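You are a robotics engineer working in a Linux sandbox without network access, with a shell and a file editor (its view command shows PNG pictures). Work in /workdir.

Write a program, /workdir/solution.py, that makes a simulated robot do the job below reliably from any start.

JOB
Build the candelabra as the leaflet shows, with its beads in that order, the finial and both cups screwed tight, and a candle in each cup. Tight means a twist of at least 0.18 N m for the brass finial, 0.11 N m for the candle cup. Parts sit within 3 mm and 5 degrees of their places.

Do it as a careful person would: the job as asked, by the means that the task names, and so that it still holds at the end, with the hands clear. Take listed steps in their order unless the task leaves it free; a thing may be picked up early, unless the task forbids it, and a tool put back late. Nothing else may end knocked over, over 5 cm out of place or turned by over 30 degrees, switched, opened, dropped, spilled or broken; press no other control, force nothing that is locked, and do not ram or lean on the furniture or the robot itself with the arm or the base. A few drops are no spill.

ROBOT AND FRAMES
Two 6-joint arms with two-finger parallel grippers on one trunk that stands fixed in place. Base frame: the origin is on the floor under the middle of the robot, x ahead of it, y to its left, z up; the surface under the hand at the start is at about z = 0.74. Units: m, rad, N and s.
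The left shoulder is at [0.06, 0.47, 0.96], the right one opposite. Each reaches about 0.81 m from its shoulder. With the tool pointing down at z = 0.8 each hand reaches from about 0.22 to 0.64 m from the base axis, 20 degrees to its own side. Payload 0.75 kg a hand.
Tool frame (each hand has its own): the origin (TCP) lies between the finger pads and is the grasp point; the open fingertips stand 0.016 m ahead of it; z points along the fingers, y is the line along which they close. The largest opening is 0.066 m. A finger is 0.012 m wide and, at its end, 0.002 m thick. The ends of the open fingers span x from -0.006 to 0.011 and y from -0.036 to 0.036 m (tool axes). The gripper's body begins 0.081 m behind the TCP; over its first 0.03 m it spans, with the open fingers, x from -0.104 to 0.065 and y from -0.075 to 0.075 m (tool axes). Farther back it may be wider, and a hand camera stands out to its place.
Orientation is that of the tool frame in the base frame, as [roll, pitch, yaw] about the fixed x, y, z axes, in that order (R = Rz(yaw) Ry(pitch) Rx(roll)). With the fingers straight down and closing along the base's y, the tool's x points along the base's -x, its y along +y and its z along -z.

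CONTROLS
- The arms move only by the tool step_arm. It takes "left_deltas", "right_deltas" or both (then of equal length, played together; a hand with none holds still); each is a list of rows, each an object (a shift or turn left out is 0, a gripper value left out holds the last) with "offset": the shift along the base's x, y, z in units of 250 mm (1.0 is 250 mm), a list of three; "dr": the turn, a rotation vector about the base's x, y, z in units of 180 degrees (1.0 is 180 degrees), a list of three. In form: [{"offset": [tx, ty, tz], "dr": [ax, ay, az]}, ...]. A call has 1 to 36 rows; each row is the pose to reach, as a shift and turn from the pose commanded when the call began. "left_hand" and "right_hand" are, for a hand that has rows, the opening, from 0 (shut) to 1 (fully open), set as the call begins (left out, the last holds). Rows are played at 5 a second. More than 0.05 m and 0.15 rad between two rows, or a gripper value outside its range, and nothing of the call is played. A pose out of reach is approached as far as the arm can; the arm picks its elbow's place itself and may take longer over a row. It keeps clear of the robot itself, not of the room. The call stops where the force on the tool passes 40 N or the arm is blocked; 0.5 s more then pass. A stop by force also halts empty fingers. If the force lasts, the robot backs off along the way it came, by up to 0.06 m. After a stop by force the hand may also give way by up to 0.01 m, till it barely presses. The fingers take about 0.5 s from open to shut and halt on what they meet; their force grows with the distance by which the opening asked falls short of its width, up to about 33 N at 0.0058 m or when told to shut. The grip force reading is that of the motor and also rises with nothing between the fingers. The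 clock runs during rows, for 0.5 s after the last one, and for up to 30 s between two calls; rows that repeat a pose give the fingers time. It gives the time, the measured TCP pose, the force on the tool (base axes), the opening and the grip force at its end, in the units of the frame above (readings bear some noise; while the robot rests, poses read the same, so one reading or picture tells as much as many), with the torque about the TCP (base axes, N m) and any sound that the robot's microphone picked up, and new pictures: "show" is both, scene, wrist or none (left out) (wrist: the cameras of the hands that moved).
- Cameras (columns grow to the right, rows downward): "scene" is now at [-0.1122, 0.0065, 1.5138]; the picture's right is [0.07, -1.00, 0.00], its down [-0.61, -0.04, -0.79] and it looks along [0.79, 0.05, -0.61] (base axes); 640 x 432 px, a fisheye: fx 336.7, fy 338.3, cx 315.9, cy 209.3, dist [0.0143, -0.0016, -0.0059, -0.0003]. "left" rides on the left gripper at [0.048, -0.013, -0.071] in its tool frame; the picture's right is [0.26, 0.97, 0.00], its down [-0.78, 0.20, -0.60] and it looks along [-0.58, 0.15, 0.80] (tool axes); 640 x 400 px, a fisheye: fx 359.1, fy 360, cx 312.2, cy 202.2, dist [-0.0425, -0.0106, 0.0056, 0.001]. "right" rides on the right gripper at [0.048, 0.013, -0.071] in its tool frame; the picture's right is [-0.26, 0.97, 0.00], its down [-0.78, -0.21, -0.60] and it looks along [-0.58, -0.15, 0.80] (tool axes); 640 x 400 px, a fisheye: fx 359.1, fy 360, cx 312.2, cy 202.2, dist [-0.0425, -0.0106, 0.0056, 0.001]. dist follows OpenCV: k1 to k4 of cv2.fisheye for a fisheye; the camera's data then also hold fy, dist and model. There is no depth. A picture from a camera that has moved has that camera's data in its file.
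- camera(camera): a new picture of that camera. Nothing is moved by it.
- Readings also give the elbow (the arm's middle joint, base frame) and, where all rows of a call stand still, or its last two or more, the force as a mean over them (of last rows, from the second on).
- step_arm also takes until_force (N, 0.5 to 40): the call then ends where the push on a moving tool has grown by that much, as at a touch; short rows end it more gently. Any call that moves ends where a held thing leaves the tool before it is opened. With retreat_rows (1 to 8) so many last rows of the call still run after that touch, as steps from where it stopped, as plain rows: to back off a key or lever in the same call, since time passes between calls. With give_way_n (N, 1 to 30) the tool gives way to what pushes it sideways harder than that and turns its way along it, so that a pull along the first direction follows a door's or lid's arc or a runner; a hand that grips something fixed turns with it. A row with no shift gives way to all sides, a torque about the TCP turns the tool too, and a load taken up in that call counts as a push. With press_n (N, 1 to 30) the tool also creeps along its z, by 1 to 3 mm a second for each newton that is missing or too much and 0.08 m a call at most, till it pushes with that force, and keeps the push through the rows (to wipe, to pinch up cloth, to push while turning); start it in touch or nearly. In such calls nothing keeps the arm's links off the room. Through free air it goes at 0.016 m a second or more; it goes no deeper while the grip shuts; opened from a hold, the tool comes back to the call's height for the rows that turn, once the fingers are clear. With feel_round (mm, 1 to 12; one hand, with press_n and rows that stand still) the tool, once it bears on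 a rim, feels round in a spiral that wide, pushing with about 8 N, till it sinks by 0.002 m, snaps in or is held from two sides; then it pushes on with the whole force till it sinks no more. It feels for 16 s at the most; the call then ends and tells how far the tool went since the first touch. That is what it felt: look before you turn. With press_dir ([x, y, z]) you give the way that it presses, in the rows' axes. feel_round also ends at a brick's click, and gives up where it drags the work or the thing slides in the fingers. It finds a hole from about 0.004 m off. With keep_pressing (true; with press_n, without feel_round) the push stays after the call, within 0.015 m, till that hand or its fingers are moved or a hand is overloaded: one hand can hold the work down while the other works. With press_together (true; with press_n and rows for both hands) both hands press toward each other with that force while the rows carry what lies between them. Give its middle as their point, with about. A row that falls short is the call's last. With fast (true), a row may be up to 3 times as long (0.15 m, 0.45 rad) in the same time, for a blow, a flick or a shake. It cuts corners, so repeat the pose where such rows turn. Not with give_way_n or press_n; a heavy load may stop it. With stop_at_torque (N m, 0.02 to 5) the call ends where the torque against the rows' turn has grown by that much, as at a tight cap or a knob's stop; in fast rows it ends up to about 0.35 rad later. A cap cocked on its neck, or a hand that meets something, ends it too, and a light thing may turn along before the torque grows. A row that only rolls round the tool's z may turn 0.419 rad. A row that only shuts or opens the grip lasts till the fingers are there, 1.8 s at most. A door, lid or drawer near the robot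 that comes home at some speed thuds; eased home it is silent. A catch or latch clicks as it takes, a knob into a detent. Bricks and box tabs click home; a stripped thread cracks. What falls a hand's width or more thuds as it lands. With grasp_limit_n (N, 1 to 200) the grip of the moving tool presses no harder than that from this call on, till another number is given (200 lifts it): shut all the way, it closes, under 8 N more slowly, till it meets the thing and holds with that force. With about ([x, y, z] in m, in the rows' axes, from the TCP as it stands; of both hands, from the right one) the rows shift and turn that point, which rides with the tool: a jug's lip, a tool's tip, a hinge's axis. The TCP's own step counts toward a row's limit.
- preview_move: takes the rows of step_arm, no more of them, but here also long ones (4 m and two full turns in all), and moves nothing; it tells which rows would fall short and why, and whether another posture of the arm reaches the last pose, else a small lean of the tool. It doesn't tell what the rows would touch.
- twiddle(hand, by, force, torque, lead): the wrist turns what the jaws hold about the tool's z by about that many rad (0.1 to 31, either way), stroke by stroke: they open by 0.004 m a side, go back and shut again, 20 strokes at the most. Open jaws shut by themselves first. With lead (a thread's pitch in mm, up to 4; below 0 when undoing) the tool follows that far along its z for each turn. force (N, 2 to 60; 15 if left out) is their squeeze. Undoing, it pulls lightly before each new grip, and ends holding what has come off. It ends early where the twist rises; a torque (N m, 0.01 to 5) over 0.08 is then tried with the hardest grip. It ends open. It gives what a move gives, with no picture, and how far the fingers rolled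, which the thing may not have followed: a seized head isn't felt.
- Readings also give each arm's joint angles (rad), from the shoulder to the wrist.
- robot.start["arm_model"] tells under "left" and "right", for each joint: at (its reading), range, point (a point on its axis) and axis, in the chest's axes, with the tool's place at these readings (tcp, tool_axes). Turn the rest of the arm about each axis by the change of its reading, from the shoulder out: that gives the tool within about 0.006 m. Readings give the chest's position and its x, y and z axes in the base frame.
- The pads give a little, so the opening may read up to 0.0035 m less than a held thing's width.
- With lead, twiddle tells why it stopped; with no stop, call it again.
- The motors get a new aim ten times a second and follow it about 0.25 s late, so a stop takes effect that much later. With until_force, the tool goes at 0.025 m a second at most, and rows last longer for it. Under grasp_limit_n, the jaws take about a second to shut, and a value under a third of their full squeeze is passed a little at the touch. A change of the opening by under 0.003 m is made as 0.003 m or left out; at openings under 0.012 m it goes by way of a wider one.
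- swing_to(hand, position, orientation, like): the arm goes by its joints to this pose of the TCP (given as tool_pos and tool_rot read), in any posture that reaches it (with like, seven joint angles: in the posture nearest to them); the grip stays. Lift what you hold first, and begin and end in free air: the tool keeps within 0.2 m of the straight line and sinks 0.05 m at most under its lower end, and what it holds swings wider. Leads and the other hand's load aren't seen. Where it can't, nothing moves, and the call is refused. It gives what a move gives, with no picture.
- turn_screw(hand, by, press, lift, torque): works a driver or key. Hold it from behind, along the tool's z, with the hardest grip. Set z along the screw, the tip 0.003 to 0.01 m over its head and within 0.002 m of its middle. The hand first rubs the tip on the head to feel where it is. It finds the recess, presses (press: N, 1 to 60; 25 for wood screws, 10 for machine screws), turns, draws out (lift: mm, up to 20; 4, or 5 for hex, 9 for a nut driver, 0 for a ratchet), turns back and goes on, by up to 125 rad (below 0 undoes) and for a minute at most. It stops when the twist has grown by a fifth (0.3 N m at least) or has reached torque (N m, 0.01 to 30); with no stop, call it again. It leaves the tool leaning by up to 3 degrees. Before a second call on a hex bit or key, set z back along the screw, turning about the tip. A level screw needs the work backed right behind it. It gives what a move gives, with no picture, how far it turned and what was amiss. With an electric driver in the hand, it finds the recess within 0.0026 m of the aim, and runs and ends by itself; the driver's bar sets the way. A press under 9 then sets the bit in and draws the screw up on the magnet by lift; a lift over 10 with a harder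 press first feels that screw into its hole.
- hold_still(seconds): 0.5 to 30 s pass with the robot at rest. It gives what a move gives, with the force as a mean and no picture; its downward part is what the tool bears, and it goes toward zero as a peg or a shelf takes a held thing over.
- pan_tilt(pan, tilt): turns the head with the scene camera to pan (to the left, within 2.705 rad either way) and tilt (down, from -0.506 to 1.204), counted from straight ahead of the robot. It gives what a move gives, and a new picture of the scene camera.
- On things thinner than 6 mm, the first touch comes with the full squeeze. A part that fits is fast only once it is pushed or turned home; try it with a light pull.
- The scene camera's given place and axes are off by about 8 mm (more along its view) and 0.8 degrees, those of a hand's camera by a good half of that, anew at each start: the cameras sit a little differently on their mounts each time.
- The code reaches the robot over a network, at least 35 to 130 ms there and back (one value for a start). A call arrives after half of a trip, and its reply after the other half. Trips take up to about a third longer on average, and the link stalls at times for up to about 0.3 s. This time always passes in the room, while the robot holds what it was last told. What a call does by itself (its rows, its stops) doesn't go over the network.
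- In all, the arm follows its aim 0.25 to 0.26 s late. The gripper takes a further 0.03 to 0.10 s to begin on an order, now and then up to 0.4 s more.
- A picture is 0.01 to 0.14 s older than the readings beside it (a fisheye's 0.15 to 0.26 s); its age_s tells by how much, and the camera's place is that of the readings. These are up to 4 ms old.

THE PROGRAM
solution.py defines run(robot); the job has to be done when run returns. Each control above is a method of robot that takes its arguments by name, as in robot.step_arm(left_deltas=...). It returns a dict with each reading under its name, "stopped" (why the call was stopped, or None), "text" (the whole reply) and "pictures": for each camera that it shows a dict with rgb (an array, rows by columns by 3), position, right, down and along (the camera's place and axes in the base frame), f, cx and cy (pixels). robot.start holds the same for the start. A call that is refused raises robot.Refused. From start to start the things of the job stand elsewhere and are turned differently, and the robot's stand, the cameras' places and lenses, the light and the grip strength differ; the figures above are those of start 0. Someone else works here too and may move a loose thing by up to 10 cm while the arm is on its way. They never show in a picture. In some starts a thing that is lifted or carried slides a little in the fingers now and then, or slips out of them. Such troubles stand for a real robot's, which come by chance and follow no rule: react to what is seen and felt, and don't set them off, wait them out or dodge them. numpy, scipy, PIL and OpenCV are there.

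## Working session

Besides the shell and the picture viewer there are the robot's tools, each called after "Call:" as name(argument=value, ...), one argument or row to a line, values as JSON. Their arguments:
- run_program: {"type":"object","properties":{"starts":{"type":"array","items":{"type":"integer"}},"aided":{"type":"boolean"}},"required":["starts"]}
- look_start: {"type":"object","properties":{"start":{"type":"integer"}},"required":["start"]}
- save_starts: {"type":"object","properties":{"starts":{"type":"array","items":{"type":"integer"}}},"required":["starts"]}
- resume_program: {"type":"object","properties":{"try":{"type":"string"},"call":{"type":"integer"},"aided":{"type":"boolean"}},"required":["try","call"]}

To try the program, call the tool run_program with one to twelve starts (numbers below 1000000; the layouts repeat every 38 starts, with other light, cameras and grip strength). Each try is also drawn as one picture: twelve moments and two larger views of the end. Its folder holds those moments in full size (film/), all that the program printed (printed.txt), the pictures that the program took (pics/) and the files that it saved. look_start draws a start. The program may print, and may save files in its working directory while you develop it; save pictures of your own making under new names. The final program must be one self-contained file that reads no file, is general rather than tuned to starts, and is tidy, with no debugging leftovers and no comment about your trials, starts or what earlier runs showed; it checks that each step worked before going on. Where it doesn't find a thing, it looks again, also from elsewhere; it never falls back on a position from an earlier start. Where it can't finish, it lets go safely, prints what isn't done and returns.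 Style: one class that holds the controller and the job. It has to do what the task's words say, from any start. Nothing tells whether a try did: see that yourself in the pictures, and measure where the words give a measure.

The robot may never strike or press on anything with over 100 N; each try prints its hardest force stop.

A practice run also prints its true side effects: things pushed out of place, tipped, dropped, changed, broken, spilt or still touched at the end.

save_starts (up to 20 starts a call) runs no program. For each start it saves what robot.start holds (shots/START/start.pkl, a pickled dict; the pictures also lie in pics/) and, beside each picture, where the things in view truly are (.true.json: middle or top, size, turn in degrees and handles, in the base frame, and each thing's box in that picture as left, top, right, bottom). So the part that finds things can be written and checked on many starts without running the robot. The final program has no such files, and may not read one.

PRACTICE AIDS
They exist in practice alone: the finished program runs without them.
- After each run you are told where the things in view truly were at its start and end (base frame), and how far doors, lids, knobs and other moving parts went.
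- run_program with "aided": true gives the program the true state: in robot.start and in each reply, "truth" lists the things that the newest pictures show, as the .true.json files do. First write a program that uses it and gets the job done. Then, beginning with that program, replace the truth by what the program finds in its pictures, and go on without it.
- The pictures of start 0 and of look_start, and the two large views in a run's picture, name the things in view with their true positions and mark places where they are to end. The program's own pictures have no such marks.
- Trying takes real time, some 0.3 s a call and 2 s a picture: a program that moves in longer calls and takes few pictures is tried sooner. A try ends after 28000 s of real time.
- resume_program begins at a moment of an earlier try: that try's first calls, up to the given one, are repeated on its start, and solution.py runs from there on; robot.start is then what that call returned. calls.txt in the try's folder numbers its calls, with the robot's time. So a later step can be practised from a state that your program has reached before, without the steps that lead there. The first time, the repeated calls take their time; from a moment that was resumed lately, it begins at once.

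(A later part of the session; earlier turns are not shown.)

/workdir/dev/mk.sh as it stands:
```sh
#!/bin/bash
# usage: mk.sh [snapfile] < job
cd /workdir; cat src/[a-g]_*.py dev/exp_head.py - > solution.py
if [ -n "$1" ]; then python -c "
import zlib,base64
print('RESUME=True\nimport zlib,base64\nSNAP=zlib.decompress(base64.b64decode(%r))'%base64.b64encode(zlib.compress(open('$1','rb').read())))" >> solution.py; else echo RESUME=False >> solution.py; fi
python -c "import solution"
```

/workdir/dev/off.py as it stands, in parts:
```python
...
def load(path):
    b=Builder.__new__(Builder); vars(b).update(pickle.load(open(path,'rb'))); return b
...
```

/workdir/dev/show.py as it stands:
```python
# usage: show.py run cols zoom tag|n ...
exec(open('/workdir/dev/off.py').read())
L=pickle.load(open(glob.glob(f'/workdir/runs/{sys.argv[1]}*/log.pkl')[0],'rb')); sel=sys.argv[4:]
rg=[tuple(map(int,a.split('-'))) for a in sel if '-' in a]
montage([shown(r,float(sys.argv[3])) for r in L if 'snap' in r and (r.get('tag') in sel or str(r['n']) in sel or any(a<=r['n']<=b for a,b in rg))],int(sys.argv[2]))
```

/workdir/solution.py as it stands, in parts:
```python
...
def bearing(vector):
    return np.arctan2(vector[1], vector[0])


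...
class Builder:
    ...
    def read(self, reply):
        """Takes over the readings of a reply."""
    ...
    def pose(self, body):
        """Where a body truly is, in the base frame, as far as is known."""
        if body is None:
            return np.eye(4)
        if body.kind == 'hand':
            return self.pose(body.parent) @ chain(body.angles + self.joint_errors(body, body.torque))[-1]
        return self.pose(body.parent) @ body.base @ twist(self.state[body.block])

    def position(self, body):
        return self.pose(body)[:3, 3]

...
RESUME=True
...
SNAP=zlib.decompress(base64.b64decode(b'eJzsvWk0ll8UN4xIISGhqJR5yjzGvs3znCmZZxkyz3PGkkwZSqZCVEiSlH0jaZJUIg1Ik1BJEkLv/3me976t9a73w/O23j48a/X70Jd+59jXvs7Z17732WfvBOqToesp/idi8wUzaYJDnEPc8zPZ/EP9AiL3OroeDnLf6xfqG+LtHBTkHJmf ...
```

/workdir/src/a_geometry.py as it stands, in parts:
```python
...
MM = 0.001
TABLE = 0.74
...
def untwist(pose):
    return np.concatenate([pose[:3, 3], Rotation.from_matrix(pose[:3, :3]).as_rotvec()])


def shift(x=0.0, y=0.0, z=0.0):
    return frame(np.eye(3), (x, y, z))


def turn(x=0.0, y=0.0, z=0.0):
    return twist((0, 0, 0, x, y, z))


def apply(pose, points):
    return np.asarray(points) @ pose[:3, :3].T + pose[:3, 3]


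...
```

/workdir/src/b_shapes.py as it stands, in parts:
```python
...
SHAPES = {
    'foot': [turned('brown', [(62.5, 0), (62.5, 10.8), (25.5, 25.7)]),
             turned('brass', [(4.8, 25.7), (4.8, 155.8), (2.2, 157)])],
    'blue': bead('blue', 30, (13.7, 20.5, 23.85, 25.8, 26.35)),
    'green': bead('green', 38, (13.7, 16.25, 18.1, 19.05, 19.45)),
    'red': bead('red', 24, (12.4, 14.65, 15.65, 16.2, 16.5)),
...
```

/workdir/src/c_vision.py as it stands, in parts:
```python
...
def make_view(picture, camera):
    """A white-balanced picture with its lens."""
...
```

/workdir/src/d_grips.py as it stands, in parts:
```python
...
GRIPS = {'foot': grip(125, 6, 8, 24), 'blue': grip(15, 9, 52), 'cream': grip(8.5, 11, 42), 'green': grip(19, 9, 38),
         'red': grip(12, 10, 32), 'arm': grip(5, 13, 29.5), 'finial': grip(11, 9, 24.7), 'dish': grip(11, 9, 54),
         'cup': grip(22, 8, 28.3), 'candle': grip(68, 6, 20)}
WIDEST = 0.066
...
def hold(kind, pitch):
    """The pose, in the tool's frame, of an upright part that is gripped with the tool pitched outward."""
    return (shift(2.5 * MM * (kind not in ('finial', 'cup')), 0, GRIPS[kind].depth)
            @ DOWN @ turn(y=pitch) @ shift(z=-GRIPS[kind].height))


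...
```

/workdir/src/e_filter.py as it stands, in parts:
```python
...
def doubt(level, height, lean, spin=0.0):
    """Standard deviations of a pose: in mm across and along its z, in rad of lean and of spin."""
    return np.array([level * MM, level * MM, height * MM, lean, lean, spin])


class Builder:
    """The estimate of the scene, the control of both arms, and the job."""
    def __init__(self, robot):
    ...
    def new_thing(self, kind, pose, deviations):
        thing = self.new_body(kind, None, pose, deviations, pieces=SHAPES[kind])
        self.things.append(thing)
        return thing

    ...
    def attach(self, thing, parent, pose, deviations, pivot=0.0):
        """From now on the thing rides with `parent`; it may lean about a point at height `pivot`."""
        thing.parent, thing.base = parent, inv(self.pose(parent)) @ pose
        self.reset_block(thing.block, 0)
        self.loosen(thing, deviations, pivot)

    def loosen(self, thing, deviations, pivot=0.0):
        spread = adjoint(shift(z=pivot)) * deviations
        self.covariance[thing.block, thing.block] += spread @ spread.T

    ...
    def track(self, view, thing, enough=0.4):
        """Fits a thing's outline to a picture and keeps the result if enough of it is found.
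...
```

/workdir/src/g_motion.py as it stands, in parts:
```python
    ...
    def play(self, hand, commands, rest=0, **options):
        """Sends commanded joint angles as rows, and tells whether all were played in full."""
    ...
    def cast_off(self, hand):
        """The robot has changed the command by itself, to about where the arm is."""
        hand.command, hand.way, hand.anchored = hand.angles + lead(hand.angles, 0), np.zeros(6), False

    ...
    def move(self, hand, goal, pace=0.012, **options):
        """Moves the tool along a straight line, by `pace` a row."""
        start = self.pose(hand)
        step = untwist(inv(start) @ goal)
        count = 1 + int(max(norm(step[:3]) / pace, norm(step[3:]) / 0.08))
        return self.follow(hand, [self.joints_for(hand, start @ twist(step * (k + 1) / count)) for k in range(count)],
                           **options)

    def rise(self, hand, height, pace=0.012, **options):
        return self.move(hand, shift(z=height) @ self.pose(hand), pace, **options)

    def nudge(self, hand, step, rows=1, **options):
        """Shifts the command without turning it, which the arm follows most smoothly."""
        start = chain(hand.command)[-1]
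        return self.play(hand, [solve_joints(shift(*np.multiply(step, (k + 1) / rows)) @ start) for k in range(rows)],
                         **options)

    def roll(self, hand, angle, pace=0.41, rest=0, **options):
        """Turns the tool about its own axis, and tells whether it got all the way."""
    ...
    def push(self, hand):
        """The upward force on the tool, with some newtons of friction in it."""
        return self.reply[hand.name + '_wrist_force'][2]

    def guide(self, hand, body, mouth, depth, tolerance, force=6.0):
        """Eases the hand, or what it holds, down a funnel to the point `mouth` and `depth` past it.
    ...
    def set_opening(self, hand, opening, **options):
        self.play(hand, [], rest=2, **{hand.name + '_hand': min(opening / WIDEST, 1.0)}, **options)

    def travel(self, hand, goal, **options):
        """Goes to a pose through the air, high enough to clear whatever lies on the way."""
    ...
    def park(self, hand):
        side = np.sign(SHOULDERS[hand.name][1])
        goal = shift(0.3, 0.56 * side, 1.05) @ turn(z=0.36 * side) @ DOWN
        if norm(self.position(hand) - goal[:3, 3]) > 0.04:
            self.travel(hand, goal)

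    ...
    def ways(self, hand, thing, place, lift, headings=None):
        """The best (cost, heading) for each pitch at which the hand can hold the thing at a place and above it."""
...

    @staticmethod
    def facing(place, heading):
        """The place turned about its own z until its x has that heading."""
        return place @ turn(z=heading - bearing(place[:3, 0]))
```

```bash
cd /workdir && tail -20 runs/017_start13/printed.txt && sed -n '/^def job/,/^RESUME/p' runs/017_start13/solution.py | cut -c1-220 | head -30; cat > /tmp/s.py <<'E'
exec(open('/workdir/dev/off.py').read())
b=load('/workdir/runs/017_start13/snap_tight.pkl')
for t in b.things: print(t.kind,b.position(t)*1e3,round(bearing(b.pose(t)[:3,0]),2),t.parent and t.parent.kind)
for h in b.hands: print(h.name,b.position(h)*1e3,h.angles)
E
python /tmp/s.py
```

```text
387 0.29 [-0.1, -0.11, 0.29] [-1.9, 1.5, 1.0] [153.0, -57.0, 36.0]
389 0.36 [-0.05, 0.05, 0.22] [-3.1, 4.5, -0.2] [152.0, -58.0, 35.0]
SNAP tight call 389 t 487.9
391 0.43 [0.13, -0.04, 0.2] [2.3, -1.3, 5.2] [151.0, -58.0, 34.0]
393 0.51 [-0.01, -0.06, 0.17] [0.4, 0.8, 4.2] [151.0, -58.0, 34.0]
395 0.58 [0.09, 0.07, 0.14] [0.3, 2.6, 0.2] [150.0, -59.0, 33.0]
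397 0.65 [0.17, 0.14, 0.15] [2.2, -2.3, 2.8] [149.0, -60.0, 32.0]
399 0.71 [0.13, 0.12, 0.17] [6.1, -4.6, 6.0] [149.0, -60.0, 32.0]
401 0.78 [-0.17, -0.01, 0.2] [-0.3, 1.9, 0.5] [148.0, -60.0, 32.0]
403 0.86 [0.14, 0.14, 0.03] [5.7, -4.1, 5.7] [148.0, -60.0, 31.0]
405 0.93 [0.17, 0.2, 0.11] [7.9, -5.6, 6.9] [148.0, -60.0, 31.0]
407 0.99 [0.14, 0.22, 0.17] [7.9, -5.1, 5.8] [148.0, -60.0, 31.0]
409 1.07 [0.19, 0.23, -0.01] [6.7, -3.1, 3.3] [148.0, -60.0, 31.0]
411 1.14 [0.03, -0.05, 0.06] [-0.1, 3.2, -1.0] [148.0, -60.0, 31.0]
413 1.21 [0.23, 0.14, 0.06] [3.1, -1.3, -0.3] [145.0, -62.0, 29.0]
415 1.28 [-0.11, -0.07, 0.09] [-1.9, 2.0, 0.1] [141.0, -67.0, 24.0]
417 1.35 [0.26, 0.23, 0.04] [3.6, -3.5, -0.6] [140.0, -68.0, 23.0]
419 1.42 [0.04, 0.04, 0.05] [0.8, -0.1, 0.8] [140.0, -68.0, 23.0]
421 1.48 [0.1, 0.03, 0.07] [1.5, 1.0, 0.7] [140.0, -68.0, 23.0]
423 1.56 [0.1, 0.13, -0.02] [5.6, -3.1, 0.6] [138.0, -70.0, 22.0]
def job(s,robot):
    h=s.hands[0]; t=s.kind('finial')[0]; foot=s.things[0]; s.cast_off(h)
    for k in range(26):
        s.roll(h,.07,rest=2); r=s.reply; tr=robot.camera(camera='left'); s.n+=1
        print(s.n,round(h.angles[5],2),r['left_torque'],r['left_wrist_force'],[(s.true(a,tr) or [0]*3)[2] for a in (t,foot,s.kind('arm')[0])])
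        if k==8: s.snap('tight')
RESUME=True
foot [419.4  72.  740.3] -0.99 None
blue [418.8  72.7 766.9] -0.88 foot
green [418.6  71.8 812.8] -0.88 foot
red [420.1  72.2 860.3] -0.88 foot
dish [ 272.7 -117.4  739.9] 2.11 None
dish [271.4 -27.7 739.9] 3.09 None
arm [419.5  72.6 852.4] 0.69 foot
candle [ 461.7 -194.4  746.2] -1.82 None
candle [ 443.7 -262.   746.3] -1.82 None
cup [272.4 120.8 740. ] -0.86 None
cup [ 335.  -240.2  740. ] -0.14 None
finial [419.6  71.9 885.2] -0.99 foot
cream [418.9  72.6 797.7] -0.88 foot
left [420.   74.2 904.8] [-0.8  0.7  1.   0.   1.4  0.4]
right [ 294.4 -560.6 1052.5] [-0.3 -0.4  2.  -0.   1.5  0. ]
```

View /workdir/runs/017_start13/film.png

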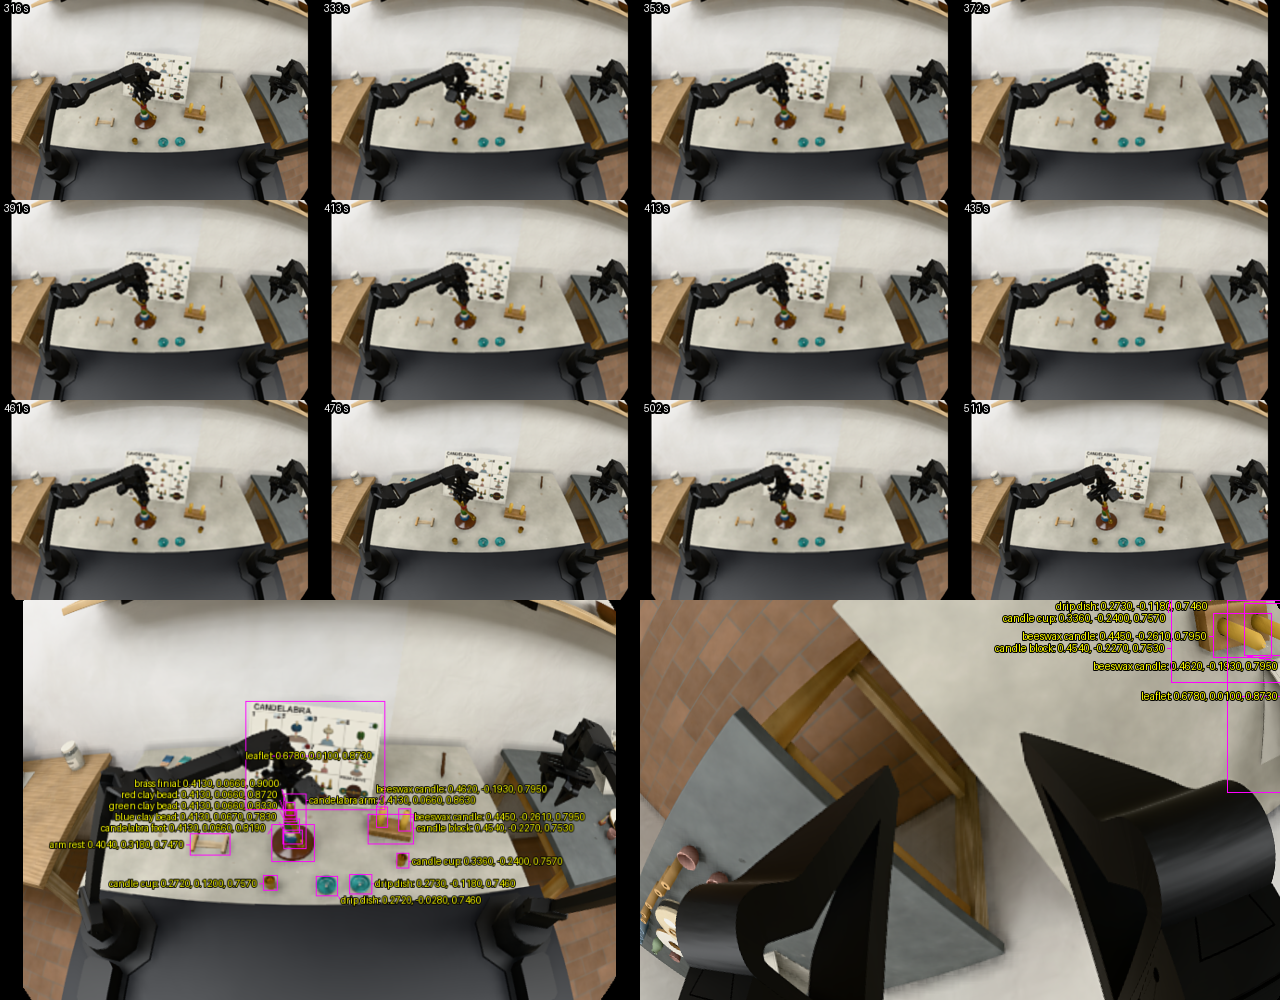

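```bash
cd /workdir && cp dev/exp_head.py dev/exp_head_old.py && python - <<'E'
import re
p='src/b_shapes.py'; s=open(p).read()
s=s.replace("7.35","8")
open(p,'w').write(s)
p='src/e_filter.py'; s=open(p).read()
s=s.replace("pieces=SHAPES[kind])\n        self.things","pieces=SHAPES[kind], found=None)\n        self.things")
s+='''
    def family(self, thing):
        """A thing and all that rides on it."""
        return [thing] + [member for other in self.things if other.parent is thing for member in self.family(other)]

    def refit(self, view, thing, deviations):
        """Tracks a thing and its family, and allows for a disturbance where that fits clearly better."""
        members, state, covariance, fits = self.family(thing), self.state, self.covariance, []
        for disturbed in (False, True):
            self.state, self.covariance = state, covariance.copy()
            self.loosen(thing, deviations * disturbed, GRIPS[thing.kind].height if thing.parent else 0)
            found = [self.track(view, member) for member in members]
            shares = [share for share in found if share is not None]
            fits.append((sum(shares) - 0.08 * disturbed * len(shares), found, self.state, self.covariance))
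            if thing.parent is None and min(shares, default=1) > 0.7:
                break
        _, found, self.state, self.covariance = max(fits, key=lambda fit: fit[0])
        for member, share in zip(members, found):
            member.found = share

    def look(self, hand):
        """Takes a picture from a hand at rest and fits everything to it."""
        self.play(hand, [], rest=1, show='wrist')
        view = make_view(self.reply['pictures'][hand.name], hand.camera)
        if hand.gap > 0.06:
            for body in hand.fingers:
                self.track(view, body)
        for thing in self.things:
            if thing.parent is None:
                self.refit(view, thing, doubt(5, 0, 0, 0.1))
        if hand.held:
            self.refit(view, hand.held, doubt(3, 3, 0.12, 0.1))
        return view
'''
open(p,'w').write(s)
E
cat > src/h_handling.py <<'E'

    # ------------------------------------------------------------ handling

    def pick(self, hand, thing, pitch, heading):
        """Grips a thing and lifts it; tells whether it is in the hand."""
        part = GRIPS[thing.kind]

        def goal():
            return self.facing(self.pose(thing), heading, thing.kind) @ inv(hold(thing.kind, pitch))

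        self.travel(hand, shift(z=0.06) @ goal(), **{hand.name + '_hand': part.opening / WIDEST})
        self.look(hand)
        if not thing.found or thing.found < 0.4:
            return False
        self.move(hand, shift(z=0.018) @ goal())
        self.look(hand)
        self.guide(hand, hand, goal()[:3, 3] + (0, 0, MM), 0, 0.7 * MM)
        self.set_opening(hand, 0)
        held = inv(self.pose(hand)) @ self.facing(self.pose(thing), heading, thing.kind)
        held[1, 3] -= apply(held, (0, 0, part.height))[1]
        self.attach(thing, hand, self.pose(hand) @ held, doubt(1, 1, 0.03, 0.03), part.height)
        hand.held = thing
        self.nudge(hand, (0, 0, 0.05), 5)
        self.look(hand)
        return True

    def carry(self, hand, place):
        """The tool pose that brings the held thing to a place."""
        return place @ inv(self.pose(hand.held)) @ self.pose(hand)

    def let_go(self, hand, parent, pose, deviations):
        thing, hand.held = hand.held, None
        self.set_opening(hand, GRIPS[thing.kind].opening)
        self.attach(thing, parent, pose, deviations)
E
python - <<'E'
p='/workdir/src/g_motion.py'; s=open(p).read()
a=s.index("    @staticmethod\n    def facing")
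s=s[:a]+'''    @staticmethod
    def facing(place, heading, kind=None):
        """The place turned about its own z until its x has that heading; an arm only by half turns."""
        angle = heading - bearing(place[:3, 0])
        return place @ turn(z=np.pi * round(angle / np.pi) if kind == 'arm' else angle)
'''
open(p,'w').write(s)
E
cat > dev/exp_head.py <<'E'

import pickle,time
np.set_printoptions(precision=1,suppress=True,linewidth=200)
NAME={'candelabra foot':'foot','blue clay bead':'blue','cream clay bead':'cream','green clay bead':'green','red clay bead':'red','candelabra arm':'arm','drip dish':'dish','beeswax candle':'candle','brass finial':'finial','candle cup':'cup','candle block':'block'}
class X(Builder):
    log=[]
    def call(s,control,**k):
        r=Builder.call(s,control,**k); r['call']=(control,k); s.log.append(r); s.n=getattr(s,'n',0)+1; r['n']=s.n
        ex=[l for l in r['text'].split('\n') if not l.startswith(('time_s','left_','right_','chest','head pan','left joints allow','right joints allow','stops so far'))]
        if ex: print('  #',s.n,ex)
        return r
    def snap(s,name):
        d={k:v for k,v in vars(s).items() if k not in('robot','reply')}; pickle.dump(d,open(f'snap_{name}.pkl','wb')); print('SNAP',name,'call',s.n,'t',s.reply['time_s'])
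    def kind(s,k): return [t for t in s.things if t.kind==k]
    def true(s,t,r=None):
        c=[a for a in (r or s.reply).get('truth',[]) if NAME.get(a['name'])==t.kind]
        if c:
            a=min(c,key=lambda a:norm(a['centre'][:2]-s.position(t)[:2])); return a['centre'][:2],a['foot_top_z'],a['yaw'],a['tilt']
    def look(s,hand):
        v=Builder.look(s,hand); r=s.reply
        r['snap']=pickle.dumps({k:v for k,v in vars(s).items() if k in('state','things','hands','head')})
        return v
    def best(s,t,seat,pitch,hands=None):
        o=[]
        for h in hands or s.hands:
            a=s.ways(h,t,s.pose(t),.05); b=s.ways(h,t,seat,.03)
            o+=[(a[p][0]+b[p][0]+5*abs(p-pitch),h,p,a[p][1],b[p][1]) for p in set(a)&set(b)]
        return min(o,key=lambda x:x[0])[1:]
    def get(s,h,t,p,hd):
        for o in s.hands:
            if o is not h: s.park(o)
        n=s.n; ok=s.pick(h,t,p,hd)
        print(s.n,'pick',t.kind,h.name,p,ok,'calls',s.n-n,'gap',h.gap,'found',t.found and round(t.found,2),'hold',untwist(inv(hold(t.kind,p))@inv(s.pose(h))@s.pose(t))*1e3,s.true(t)); assert ok
    def relay(s,t,h,spot):
        seat=shift(*spot,TABLE); h,p,a,b=s.best(t,seat,0,[h]); s.get(h,t,p,a); seat=s.facing(seat,b)
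        s.travel(h,s.carry(h,shift(z=.03)@seat)); s.move(h,s.carry(h,shift(z=.008)@seat)); s.guide(h,t,seat[:3,3],2*MM,3*MM); print(' down',s.position(t)*1e3,s.push(h))
        s.let_go(h,None,shift(*s.position(t)[:2],TABLE),doubt(3,.1,.001)); s.rise(h,.05)
    def over(s,t,parent,local,entry,pitch=0,hands=None):
        h,p,a,b=s.best(t,s.pose(parent)@local,pitch,hands); s.get(h,t,p,a)
        mouth=lambda:s.facing(s.pose(parent)@local,b)@shift(z=entry)
        s.travel(h,s.carry(h,shift(z=.03)@mouth())); s.look(h); s.move(h,s.carry(h,shift(z=.012)@mouth()),.005); s.look(h)
        def st(tag,pic=True):
            r=s.reply; rel=np.r_[s.position(t)-mouth()[:3,3],s.pose(t)[:2,2]]*1e3
            tr=s.robot.camera(camera=h.name) if pic else None; s.n+=pic
            print(s.n,tag,rel,r[h.name+'_wrist_force'],r[h.name+'_torque'][2],h.gap,round(h.angles[5],2),*([s.true(t,tr),'arm',s.true(s.kind('arm')[0],tr)] if pic else []))
        return h,mouth,st
def run(robot):
    s=X.__new__(X)
    if RESUME: vars(s).update(pickle.loads(SNAP)); s.robot=robot; s.read(robot.start)
    else: s.__init__(robot); s.log.append(robot.start)
    try: job(s,robot)
    finally: pickle.dump(s.log,open('log.pkl','wb'))
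E
sed -i 's/\[a-g\]/[a-x]/' dev/mk.sh
dev/mk.sh runs/017_start13/snap_tight.pkl <<'E'
def job(s,robot):
    L,R=s.hands; foot=s.things[0]; arm=s.kind('arm')[0]
    for t in s.things: t.pieces=SHAPES[t.kind]
    s.set_opening(L,.045); s.loosen(foot,doubt(3,0,0,.05)); s.loosen(arm,doubt(0,0,0,.08)); s.cast_off(L); s.rise(L,.07); s.look(L)
    print([(t.kind,t.found and round(t.found,2)) for t in s.things]); print(s.position(foot),bearing(s.pose(arm)[:3,0])*57.3,s.true(arm))
    for t,side,hands in zip(s.kind('dish'),(-1,1),([R],[L])):
        local=shift(side*.085,0,.008)
        h,mouth,st=s.over(t,arm,local,.013,.2,hands); st('over')
        ok=s.guide(h,t,mouth()[:3,3],.015,.5*MM); st(f'in {ok}')
        s.snap('dish%d'%side)
        s.let_go(h,arm,s.pose(arm)@local,doubt(1,3,.03)); s.rise(h,.05); s.look(h); print('after',t.found,s.state[t.block]*1e3,s.true(t))
    s.snap('dishes')
    t=s.kind('cup')[0]; h,mouth,st=s.over(t,arm,shift(-.085,0,.011),.010); st('over')
    ok=s.guide(h,t,mouth()[:3,3],.012,.5*MM); st(f'in {ok}'); s.look(h); s.snap('cup')
E
```

```text
(no output)
```

Call:
resume_program(
  try="017_start13",
  call=389,
  aided=true,
)

```text
start 13: the program ran to its end; ended at 646 s after 152 calls; force stops 0; side effects: candle cup0 is still touched; picture: runs/018_start13/film.png
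truly, at the start (base frame, m): candelabra foot middle [0.421, 0.073, 0.818], turned -54.0 degrees; blue clay bead middle [0.259, 0.467, 0.755], turned -84.0 degrees; cream clay bead middle [0.311, 0.224, 0.748], turned -178.0 degrees; green clay bead middle [0.494, 0.215, 0.759], turned -60.0 degrees; candelabra arm middle [0.378, 0.439, 0.75], turned -101.0 degrees; red clay bead middle [0.505, 0.315, 0.752], turned -90.0 degrees; drip dish middle [0.273, -0.118, 0.746], turned 121.0 degrees; beeswax candle middle [0.462, -0.193, 0.795], turned -104.0 degrees; drip dish middle [0.272, -0.028, 0.746], turned 177.0 degrees; beeswax candle middle [0.445, -0.261, 0.795], turned -104.0 degrees; brass finial middle [0.497, -0.064, 0.756], turned 116.0 degrees; candle cup middle [0.272, 0.12, 0.757], turned -49.0 degrees; candle cup middle [0.336, -0.24, 0.757], turned -8.0 degrees; candle block middle [0.454, -0.227, 0.753], turned -104.0 degrees; arm rest middle [0.404, 0.318, 0.747], turned -92.0 degrees; leaflet middle [0.678, 0.01, 0.873], turned -102.0 degrees
truly, at the end (base frame, m): candelabra foot middle [0.42, 0.072, 0.818], turned -58.0 degrees; blue clay bead middle [0.42, 0.073, 0.783], turned -135.0 degrees; cream clay bead middle [0.419, 0.073, 0.806], turned -97.0 degrees; green clay bead middle [0.419, 0.072, 0.833], turned -29.0 degrees; candelabra arm middle [0.42, 0.072, 0.862], turned 35.0 degrees; red clay bead middle [0.42, 0.072, 0.872], turned -128.0 degrees; drip dish middle [0.351, 0.024, 0.866], turned 122.0 degrees; beeswax candle middle [0.462, -0.193, 0.795], turned -104.0 degrees; drip dish middle [0.49, 0.121, 0.866], turned 151.0 degrees; beeswax candle middle [0.445, -0.261, 0.795], turned -104.0 degrees; brass finial middle [0.42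, 0.072, 0.899], turned 153.0 degrees; candle cup middle [0.35, 0.024, 0.885], turned -12.0 degrees; candle cup middle [0.336, -0.24, 0.757], turned -8.0 degrees; candle block middle [0.454, -0.227, 0.753], turned -104.0 degrees; leaflet middle [0.678, 0.01, 0.873], turned -102.0 degrees; arm rest middle [0.404, 0.318, 0.747], turned -92.0 degrees
[('foot', np.float64(0.96)), ('blue', np.float64(0.84)), ('green', np.float64(0.95)), ('red', np.float64(0.78)), ('dish', np.float64(0.66)), ('dish', np.float64(0.4)), ('arm', np.float64(0.8)), ('candle', np.float64(0.74)), ('candle', np.float64(0.75)), ('cup', None), ('cup', None), ('finial', np.float64(0.67)), ('cream', np.float64(0.97))]
[0.4 0.1 0.7] 34.5240954828131 ([0.42, 0.072], [0.852, 0.873], 35.0, 0)
421 pick dish right 0.2 True calls 27 gap 0.0547 found 0.79 hold [ 1.  -0.   1.1  4.9 -9.  -3.6] ([0.27, -0.122], [0.774, 0.788], 121.0, 1)
426 over [-4.2 -4.2  3.  16.9 16.2] [1.3, 0.4, 2.4] 0.04 0.0547 -0.0 ([0.346, 0.02], [0.875, 0.888], 121.0, 1) arm ([0.42, 0.072], [0.852, 0.873], 35.0, 0)
447 in False [ -0.    0.1 -13.7  19.2  15.2] [1.6, 5.2, 9.7] -0.07 0.0547 -0.0 ([0.35, 0.024], [0.86, 0.872], 121.0, 0) arm ([0.42, 0.072], [0.852, 0.873], 35.0, 0)
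SNAP dish-1 call 447 t 547.3
after 0.9988781790738295 [ 0.1 -0.2  0.2 -6.3 -0.6  0. ] ([0.35, 0.024], [0.86, 0.872], 121.0, 0)
467 pick dish left 0.2 True calls 16 gap 0.0544 found 0.68 hold [  0.3  -0.1  -0.1 -16.3  -7.5  -5.7] ([0.268, -0.021], [0.762, 0.776], 177.0, 2)
472 over [-2.1  1.3 13.2  2.7 -4.2] [1.4, -0.9, 3.0] 0.02 0.0544 -0.04 ([0.488, 0.122], [0.885, 0.898], 150.0, 0) arm ([0.42, 0.072], [0.852, 0.873], 35.0, 0)
499 in False [ -0.   -0.7 -13.3   3.2  -1.9] [-3.2, 1.1, 6.7] -0.04 0.0544 -0.04 ([0.491, 0.121], [0.86, 0.872], 150.0, 0) arm ([0.42, 0.072], [0.852, 0.873], 34.0, 0)
SNAP dish1 call 499 t 604.6
after 1.0 [ 0.  -0.9 -0.1  2.3 -3.   0. ] ([0.491, 0.12], [0.86, 0.872], 150.0, 0)
SNAP dishes call 502 t 608.4
521 pick cup left 0.0 True calls 19 gap 0.0288 found 0.8 hold [  0.5   0.2   0.4  12.3 -21.6  10. ] ([0.27, 0.125], [0.774, 0.809], -50.0, 2)
526 over [-3.1  1.6  9.5 12.1 -5.5] [0.6, -1.5, 1.2] 0.0 0.0288 -0.01 ([0.347, 0.026], [0.882, 0.917], -12.0, 1) arm ([0.42, 0.072], [0.852, 0.873], 34.0, 0)
540 in False [-0.6 -1.  -4.9 13.2 -6.3] [-1.2, 0.0, 9.0] 0.02 0.0288 -0.0 ([0.35, 0.024], [0.868, 0.902], -12.0, 0) arm ([0.42, 0.072], [0.852, 0.873], 35.0, 0)
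SNAP cup call 541 t 645.7
```

```bash
cd /workdir && python dev/show.py 018 3 0.8 421-425 450-452 521-525 541 && cat >> dev/exp_head.py <<'E'
def reporter(s,h,t,seat):
    foot=s.things[0]; arm=s.kind('arm')[0]
    def st(tag,pic=True):
        r=s.reply; rel=np.r_[s.position(t)-seat()[:3,3],s.position(h)-seat()[:3,3]]*1e3
        tr=s.robot.camera(camera='scene') if pic else None; s.n+=pic
        print(s.n,tag,rel,r[h.name+'_wrist_force'],r[h.name+'_torque'][2],h.gap,round(h.angles[5],2),*([s.true(t,tr),s.true(foot,tr)[::2],s.true(foot,tr)[3],(s.true(arm,tr) or [0]*4)[2:]] if pic else []))
    return st
def screw(s,h,t,parent,local,st,n=12):
    g=GRIPS[t.kind]
    for k in range(n):
        ok=s.roll(h,2.7-h.command[5],stop_at_torque=.06); st('rolled')
        if not ok: break
        if h.held: s.let_go(h,parent,s.pose(parent)@local,doubt(.3,1.5,.005))
        else: s.set_opening(h,g.opening)
        s.loosen(t,doubt(0,.5,0)); t.base=t.base@shift(z=-.001)
        s.roll(h,-2.7-h.command[5]); s.look(h); n0=s.n
        s.guide(h,h,apply(s.pose(t),(0,0,g.height+g.depth+.001)),0,.5*MM); s.set_opening(h,0); print('  found',t.found,'z',(s.position(t)[2]*1e3).round(1),s.n-n0,(s.position(h)-s.position(t))*1e3)
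E
dev/mk.sh runs/018_start13/snap_cup.pkl <<'E'
def job(s,robot):
    h,R=s.hands; foot=s.things[0]; arm=s.kind('arm')[0]; t=h.held
    st=reporter(s,h,t,lambda:s.pose(arm)@shift(-.085,0,.008))
    screw(s,h,t,arm,shift(-.085,0,.016),st); s.snap('cupsnug')
    for k in range(12):
        s.roll(h,.07,rest=2); st('step')
E
```

```text
(no output)
```

Call:
resume_program(
  try="018_start13",
  call=541,
  aided=true,
)

```text
start 13: the program ran to its end; ended at 731 s after 73 calls; force stops 0; side effects: candle cup0 is still touched; picture: runs/019_start13/film.png
truly, at the start (base frame, m): candelabra foot middle [0.421, 0.073, 0.818], turned -54.0 degrees; blue clay bead middle [0.259, 0.467, 0.755], turned -84.0 degrees; cream clay bead middle [0.311, 0.224, 0.748], turned -178.0 degrees; green clay bead middle [0.494, 0.215, 0.759], turned -60.0 degrees; candelabra arm middle [0.378, 0.439, 0.75], turned -101.0 degrees; red clay bead middle [0.505, 0.315, 0.752], turned -90.0 degrees; drip dish middle [0.273, -0.118, 0.746], turned 121.0 degrees; beeswax candle middle [0.462, -0.193, 0.795], turned -104.0 degrees; drip dish middle [0.272, -0.028, 0.746], turned 177.0 degrees; beeswax candle middle [0.445, -0.261, 0.795], turned -104.0 degrees; brass finial middle [0.497, -0.064, 0.756], turned 116.0 degrees; candle cup middle [0.272, 0.12, 0.757], turned -49.0 degrees; candle cup middle [0.336, -0.24, 0.757], turned -8.0 degrees; candle block middle [0.454, -0.227, 0.753], turned -104.0 degrees; arm rest middle [0.404, 0.318, 0.747], turned -92.0 degrees; leaflet middle [0.678, 0.01, 0.873], turned -102.0 degrees
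truly, at the end (base frame, m): candelabra foot middle [0.419, 0.073, 0.818], turned -59.0 degrees; blue clay bead middle [0.418, 0.074, 0.783], turned -136.0 degrees; cream clay bead middle [0.418, 0.074, 0.806], turned -97.0 degrees; green clay bead middle [0.418, 0.073, 0.833], turned -28.0 degrees; candelabra arm middle [0.419, 0.073, 0.862], turned 36.0 degrees; red clay bead middle [0.418, 0.073, 0.872], turned -126.0 degrees; drip dish middle [0.351, 0.022, 0.866], turned 22.0 degrees; beeswax candle middle [0.462, -0.193, 0.795], turned -104.0 degrees; drip dish middle [0.488, 0.124, 0.866], turned 153.0 degrees; beeswax candle middle [0.445, -0.261, 0.795], turned -104.0 degrees; candle cup middle [0.35, 0.023, 0.881], turned -14.0 degrees; candle cup middle [0.336, -0.24, 0.757], turned -8.0 degrees; candle block middle [0.454, -0.227, 0.753], turned -104.0 degrees; leaflet middle [0.678, 0.01, 0.873], turned -102.0 degrees; arm rest middle [0.404, 0.318, 0.747], turned -92.0 degrees
 0.025], [0.865, 0.899], -13.0, 0) ([0.419, 0.073], -59.0) 0 (34.0, 0)
  found 0.5158213672463168 z 865.1 1 [-0.7 -0.2 23.8]
584 rolled [-0.1 -0.2  4.6 -2.5  0.1 27. ] [-3.1, 3.6, 0.5] 0.04 0.0285 2.69 ([0.348, 0.025], [0.864, 0.898], 39.0, 0) ([0.418, 0.073], -60.0) 0 (34.0, 0)
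  found 0.5450101115251441 z 864.4 1 [-0.8  0.2 24.5]
  # 589 ['stopped in row 3 (left hand): the torque grew by the amount asked; the commanded pose is now the measured one']
590 rolled [-0.2 -0.2  3.9 -1.2  0.3 28.5] [-3.5, 5.5, 0.6] -0.09 0.0288 -1.8 ([0.348, 0.025], [0.864, 0.898], -8.0, 0) ([0.418, 0.073], -59.0) 0 (35.0, 0)
SNAP cupsnug call 590 t 715.4
592 step [-0.2 -0.2  3.9 -0.8  0.5 28.5] [1.9, -2.5, 2.1] 0.16 0.0288 -1.75 ([0.348, 0.025], [0.864, 0.898], -11.0, 0) ([0.418, 0.073], -59.0) 0 (35.0, 0)
594 step [-0.2 -0.2  3.9 -0.6  0.2 28.5] [2.6, -2.9, 2.8] 0.19 0.0288 -1.68 ([0.348, 0.025], [0.864, 0.898], -13.0, 0) ([0.418, 0.073], -59.0) 0 (35.0, 0)
596 step [-0.2 -0.2  3.9 -1.2  0.4 27.9] [2.7, -3.5, 2.2] 0.2 0.0288 -1.61 ([0.348, 0.025], [0.864, 0.898], -14.0, 0) ([0.418, 0.073], -59.0) 0 (34.0, 0)
598 step [-0.2 -0.2  3.9 -1.5 -0.3 28.5] [-3.3, 4.2, 0.0] 0.2 0.0288 -1.54 ([0.348, 0.025], [0.864, 0.898], -14.0, 0) ([0.418, 0.073], -59.0) 0 (34.0, 0)
600 step [-0.2 -0.2  3.9 -2.6 -0.6 28.5] [-3.1, 4.5, -1.0] 0.13 0.0288 -1.47 ([0.348, 0.025], [0.864, 0.898], -14.0, 0) ([0.418, 0.073], -59.0) 0 (34.0, 0)
602 step [-0.2 -0.2  3.9 -2.6 -0.8 28.7] [2.5, -5.8, 5.9] 0.21 0.0285 -1.41 ([0.348, 0.025], [0.864, 0.898], -14.0, 0) ([0.418, 0.073], -59.0) 0 (35.0, 0)
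604 step [-0.2 -0.2  3.9 -3.1 -0.8 27.9] [-7.4, 6.2, -0.4] 0.24 0.0285 -1.34 ([0.348, 0.025], [0.864, 0.898], -14.0, 0) ([0.418, 0.073], -59.0) 0 (35.0, 0)
606 step [-0.2 -0.2  3.9 -3.1 -0.7 28.7] [1.7, -3.9, 4.3] 0.24 0.0285 -1.26 ([0.348, 0.025], [0.864, 0.898], -15.0, 0) ([0.418, 0.073], -59.0) 0 (35.0, 0)
608 step [-0.2 -0.2  3.9 -4.4 -1.4 28.1] [1.3, -7.0, 6.9] 0.16 0.0285 -1.19 ([0.349, 0.024], [0.864, 0.898], -15.0, 0) ([0.419, 0.073], -59.0) 0 (35.0, 0)
610 step [-0.2 -0.2  3.9 -4.9 -1.9 28.7] [-5.2, 3.1, 0.2] 0.12 0.0282 -1.12 ([0.349, 0.024], [0.864, 0.898], -15.0, 0) ([0.419, 0.073], -59.0) 0 (35.0, 0)
612 step [-0.2 -0.2  3.9 -5.5 -1.7 28.1] [1.0, -6.6, 6.1] 0.21 0.0278 -1.06 ([0.35, 0.023], [0.864, 0.898], -15.0, 0) ([0.419, 0.073], -59.0) 0 (36.0, 0)
614 step [-0.2 -0.2  3.9 -7.1 -2.  27. ] [0.7, -5.5, 5.2] 0.05 0.0272 -0.97 ([0.35, 0.023], [0.864, 0.898], -14.0, 0) ([0.419, 0.073], -59.0) 0 (36.0, 0)
```

View /workdir/view/a.png

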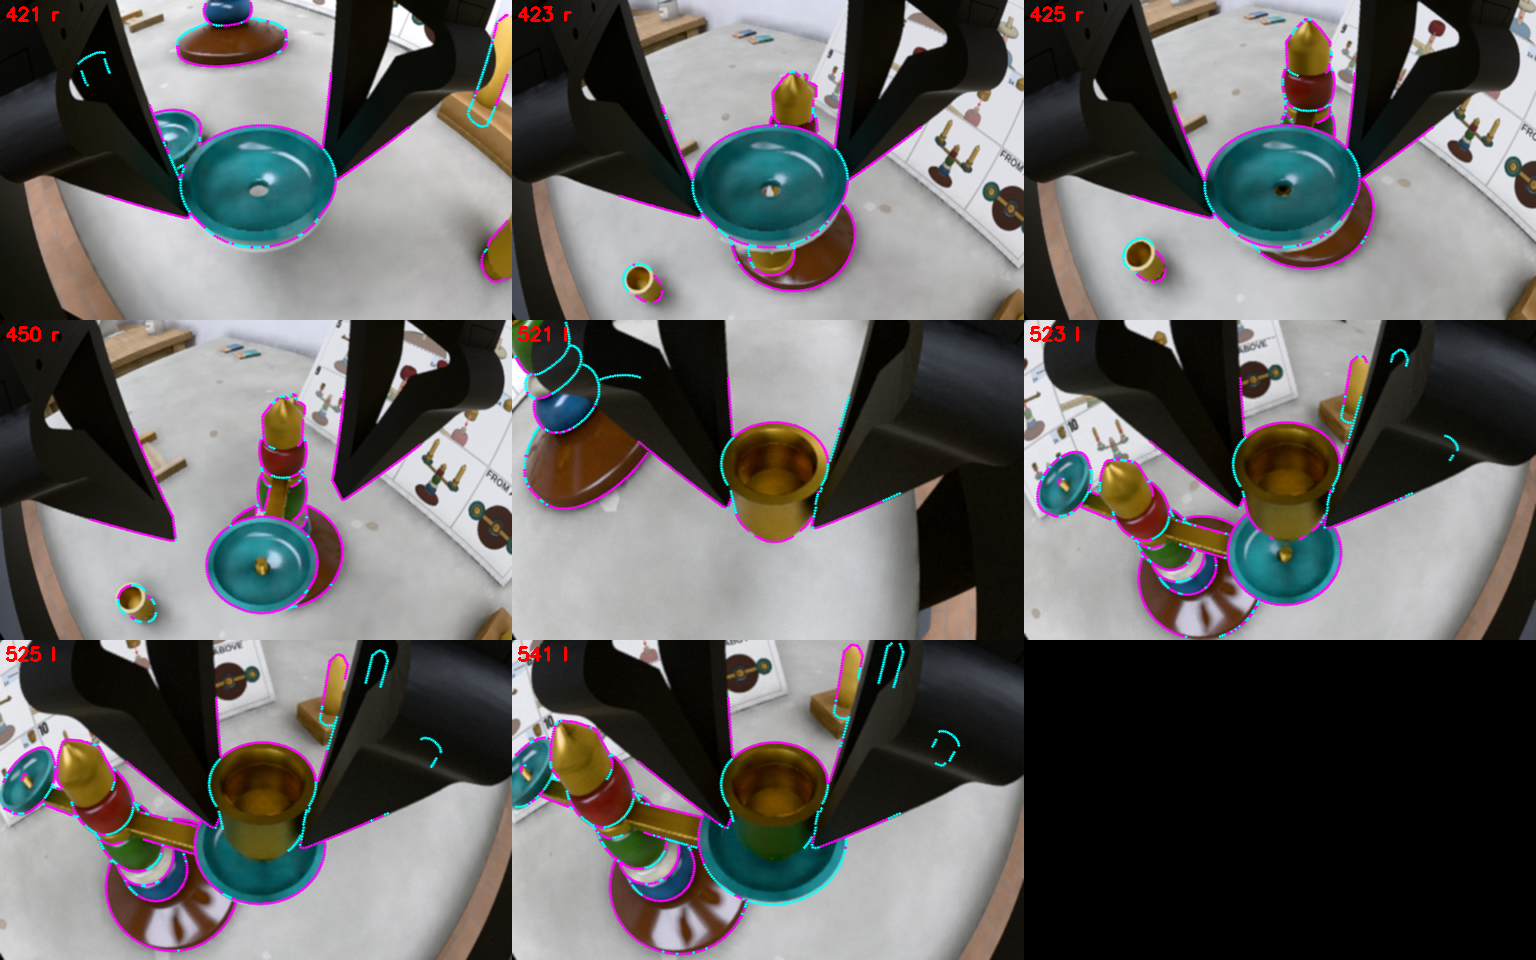

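```bash
cd /workdir && head -20 runs/019_start13/printed.txt | cut -c1-200; head -12 runs/017_start13/printed.txt; tail -5 runs/016_start13/printed.txt | cut -c1-220
```

```text
543 rolled [-1.  -1.1  7.1  0.3 -1.8 36.6] [-7.7, 8.2, -0.3] 0.02 0.0288 2.68 ([0.35, 0.024], [0.867, 0.901], -167.0, 0) ([0.42, 0.072], -58.0) 0 (35.0, 0)
  found 0.500793549720876 z 867.1 9 [-0.1  0.  25.5]
557 rolled [ 0.  -0.1  6.6 -2.4  0.2 30.2] [0.8, -2.1, 1.5] 0.01 0.0285 2.68 ([0.349, 0.025], [0.867, 0.901], -114.0, 0) ([0.419, 0.073], -59.0) 0 (34.0, 0)
  found 0.5295421529647637 z 866.7 9 [-0.4 -0.1 24.8]
571 rolled [-0.2 -0.2  6.3 -0.8 -1.2 30.5] [-2.4, 2.8, 0.0] 0.07 0.0285 2.69 ([0.349, 0.024], [0.866, 0.9], -65.0, 0) ([0.419, 0.072], -58.0) 0 (35.0, 0)
  found 0.5066181202107432 z 865.9 2 [ 0.1 -0.  21.3]
578 rolled [-0.2 -0.2  5.5 -1.7  0.4 26.9] [-6.3, 7.3, -0.5] 0.08 0.0285 2.68 ([0.348, 0.025], [0.865, 0.899], -13.0, 0) ([0.419, 0.073], -59.0) 0 (34.0, 0)
  found 0.5158213672463168 z 865.1 1 [-0.7 -0.2 23.8]
584 rolled [-0.1 -0.2  4.6 -2.5  0.1 27. ] [-3.1, 3.6, 0.5] 0.04 0.0285 2.69 ([0.348, 0.025], [0.864, 0.898], 39.0, 0) ([0.418, 0.073], -60.0) 0 (34.0, 0)
  found 0.5450101115251441 z 864.4 1 [-0.8  0.2 24.5]
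  # 589 ['stopped in row 3 (left hand): the torque grew by the amount asked; the commanded pose is now the measured one']
590 rolled [-0.2 -0.2  3.9 -1.2  0.3 28.5] [-3.5, 5.5, 0.6] -0.09 0.0288 -1.8 ([0.348, 0.025], [0.864, 0.898], -8.0, 0) ([0.418, 0.073], -59.0) 0 (35.0, 0)
SNAP cupsnug call 590 t 715.4
592 step [-0.2 -0.2  3.9 -0.8  0.5 28.5] [1.9, -2.5, 2.1] 0.16 0.0288 -1.75 ([0.348, 0.025], [0.864, 0.898], -11.0, 0) ([0.418, 0.073], -59.0) 0 (35.0, 0)
594 step [-0.2 -0.2  3.9 -0.6  0.2 28.5] [2.6, -2.9, 2.8] 0.19 0.0288 -1.68 ([0.348, 0.025], [0.864, 0.898], -13.0, 0) ([0.418, 0.073], -59.0) 0 (35.0, 0)
596 step [-0.2 -0.2  3.9 -1.2  0.4 27.9] [2.7, -3.5, 2.2] 0.2 0.0288 -1.61 ([0.348, 0.025], [0.864, 0.898], -14.0, 0) ([0.418, 0.073], -59.0) 0 (34.0, 0)
598 step [-0.2 -0.2  3.9 -1.5 -0.3 28.5] [-3.3, 4.2, 0.0] 0.2 0.0288 -1.54 ([0.348, 0.025], [0.864, 0.898], -14.0, 0) ([0.418, 0.073], -59.0) 0 (34.0, 0)
600 step [-0.2 -0.2  3.9 -2.6 -0.6 28.5] [-3.1, 4.5, -1.0] 0.13 0.0288 -1.47 ([0.348, 0.025], [0.864, 0.898], -14.0, 0) ([0.418, 0.073], -59.0) 0 (34.0, 0)
602 step [-0.2 -0.2  3.9 -2.6 -0.8 28.7] [2.5, -5.8, 5.9] 0.21 0.0285 -1.41 ([0.348, 0.025], [0.864, 0.898], -14.0, 0) ([0.418, 0.073], -59.0) 0 (35.0, 0)
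604 step [-0.2 -0.2  3.9 -3.1 -0.8 27.9] [-7.4, 6.2, -0.4] 0.24 0.0285 -1.34 ([0.348, 0.025], [0.864, 0.898], -14.0, 0) ([0.418, 0.073], -59.0) 0 (35.0, 0)
373 -0.19 [0.1, 0.03, 0.07] [1.5, -2.7, 1.5] [173.0, -57.0, 39.0]
375 -0.12 [0.04, 0.05, 0.12] [2.4, -2.3, 1.5] [171.0, -57.0, 39.0]
377 -0.05 [0.02, -0.02, 0.14] [-0.9, 0.8, 0.7] [168.0, -57.0, 38.0]
379 0.02 [-0.01, -0.05, 0.14] [-1.2, -0.3, 0.0] [164.0, -57.0, 38.0]
381 0.09 [-0.06, -0.02, 0.15] [-1.7, 0.3, 0.5] [161.0, -57.0, 38.0]
383 0.15 [-0.05, -0.05, 0.2] [-1.1, 1.3, 0.7] [158.0, -57.0, 37.0]
385 0.22 [-0.04, -0.06, 0.23] [0.7, -2.6, 2.7] [155.0, -57.0, 36.0]
387 0.29 [-0.1, -0.11, 0.29] [-1.9, 1.5, 1.0] [153.0, -57.0, 36.0]
389 0.36 [-0.05, 0.05, 0.22] [-3.1, 4.5, -0.2] [152.0, -58.0, 35.0]
SNAP tight call 389 t 487.9
391 0.43 [0.13, -0.04, 0.2] [2.3, -1.3, 5.2] [151.0, -58.0, 34.0]
393 0.51 [-0.01, -0.06, 0.17] [0.4, 0.8, 4.2] [151.0, -58.0, 34.0]
381 more [ -0.   -0.2 -12.1   1.4   0.3  -0.8   0.9   7.6] [-1.4, 0.5, 0.1] 0.16 0.0253 -0.02 483.5 ([0.419, 0.073], [0.884, 0.915], 167.0, 0) ([0.419, 0.073], -58.0) 0 (38.0, 0)
383 more [ -0.   -0.2 -12.1   1.4   0.3  -0.8   0.8   7.9] [-5.0, 6.2, 1.2] 0.19 0.0253 0.04 484.4 ([0.419, 0.073], [0.884, 0.915], 164.0, 0) ([0.419, 0.073], -58.0) 0 (37.0, 0)
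385 more [ -0.   -0.2 -12.1   1.4   0.3  -0.    1.6   7.6] [1.3, -2.1, 1.5] 0.19 0.0253 0.1 485.3 ([0.419, 0.073], [0.884, 0.915], 161.0, 0) ([0.419, 0.073], -58.0) 0 (37.0, 0)
387 more [ -0.   -0.2 -12.1   1.4   0.3  -0.2   1.4   7.6] [0.8, -1.8, 2.6] 0.21 0.0253 0.16 486.2 ([0.419, 0.073], [0.884, 0.915], 158.0, 0) ([0.419, 0.073], -58.0) 0 (37.0, 0)
389 more [ -0.   -0.2 -12.1   1.4   0.3  -0.2   1.4   7.6] [4.3, -4.2, 8.2] 0.3 0.0253 0.22 487.1 ([0.419, 0.073], [0.884, 0.915], 156.0, 0) ([0.419, 0.073], -58.0) 0 (36.0, 0)
```

```bash
cd /workdir && dev/mk.sh runs/019_start13/snap_cupsnug.pkl <<'E'
def job(s,robot):
    h,R=s.hands; foot=s.things[0]; arm=s.kind('arm')[0]; cup=s.kind('cup')[0]
    s.roll(h,.25,.1,rest=2); print(s.reply['left_torque'],s.reply['left_finger_force'])
    for k in range(4): s.call('hold_still',seconds=1.0); print(s.reply['left_torque'])
    s.set_opening(h,.045); s.rise(h,.06); s.look(h)
    t=s.kind('candle')[0]; h,mouth,st=s.over(t,cup,shift(0,0,.011),.023,.35); st('over'); s.snap('candleover')
    ok=s.guide(h,t,mouth()[:3,3],.026,.5*MM); st(f'in {ok}'); s.look(h)
    for k in range(4):
        s.nudge(h,(0,0,-.002),rest=2); st('push')
    s.let_go(h,cup,s.pose(cup)@shift(z=.011),doubt(1,3,.03)); s.rise(h,.06); s.look(h); print('after',t.found,s.state[t.block]*1e3,s.true(t))
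E
```

```text
(no output)
```

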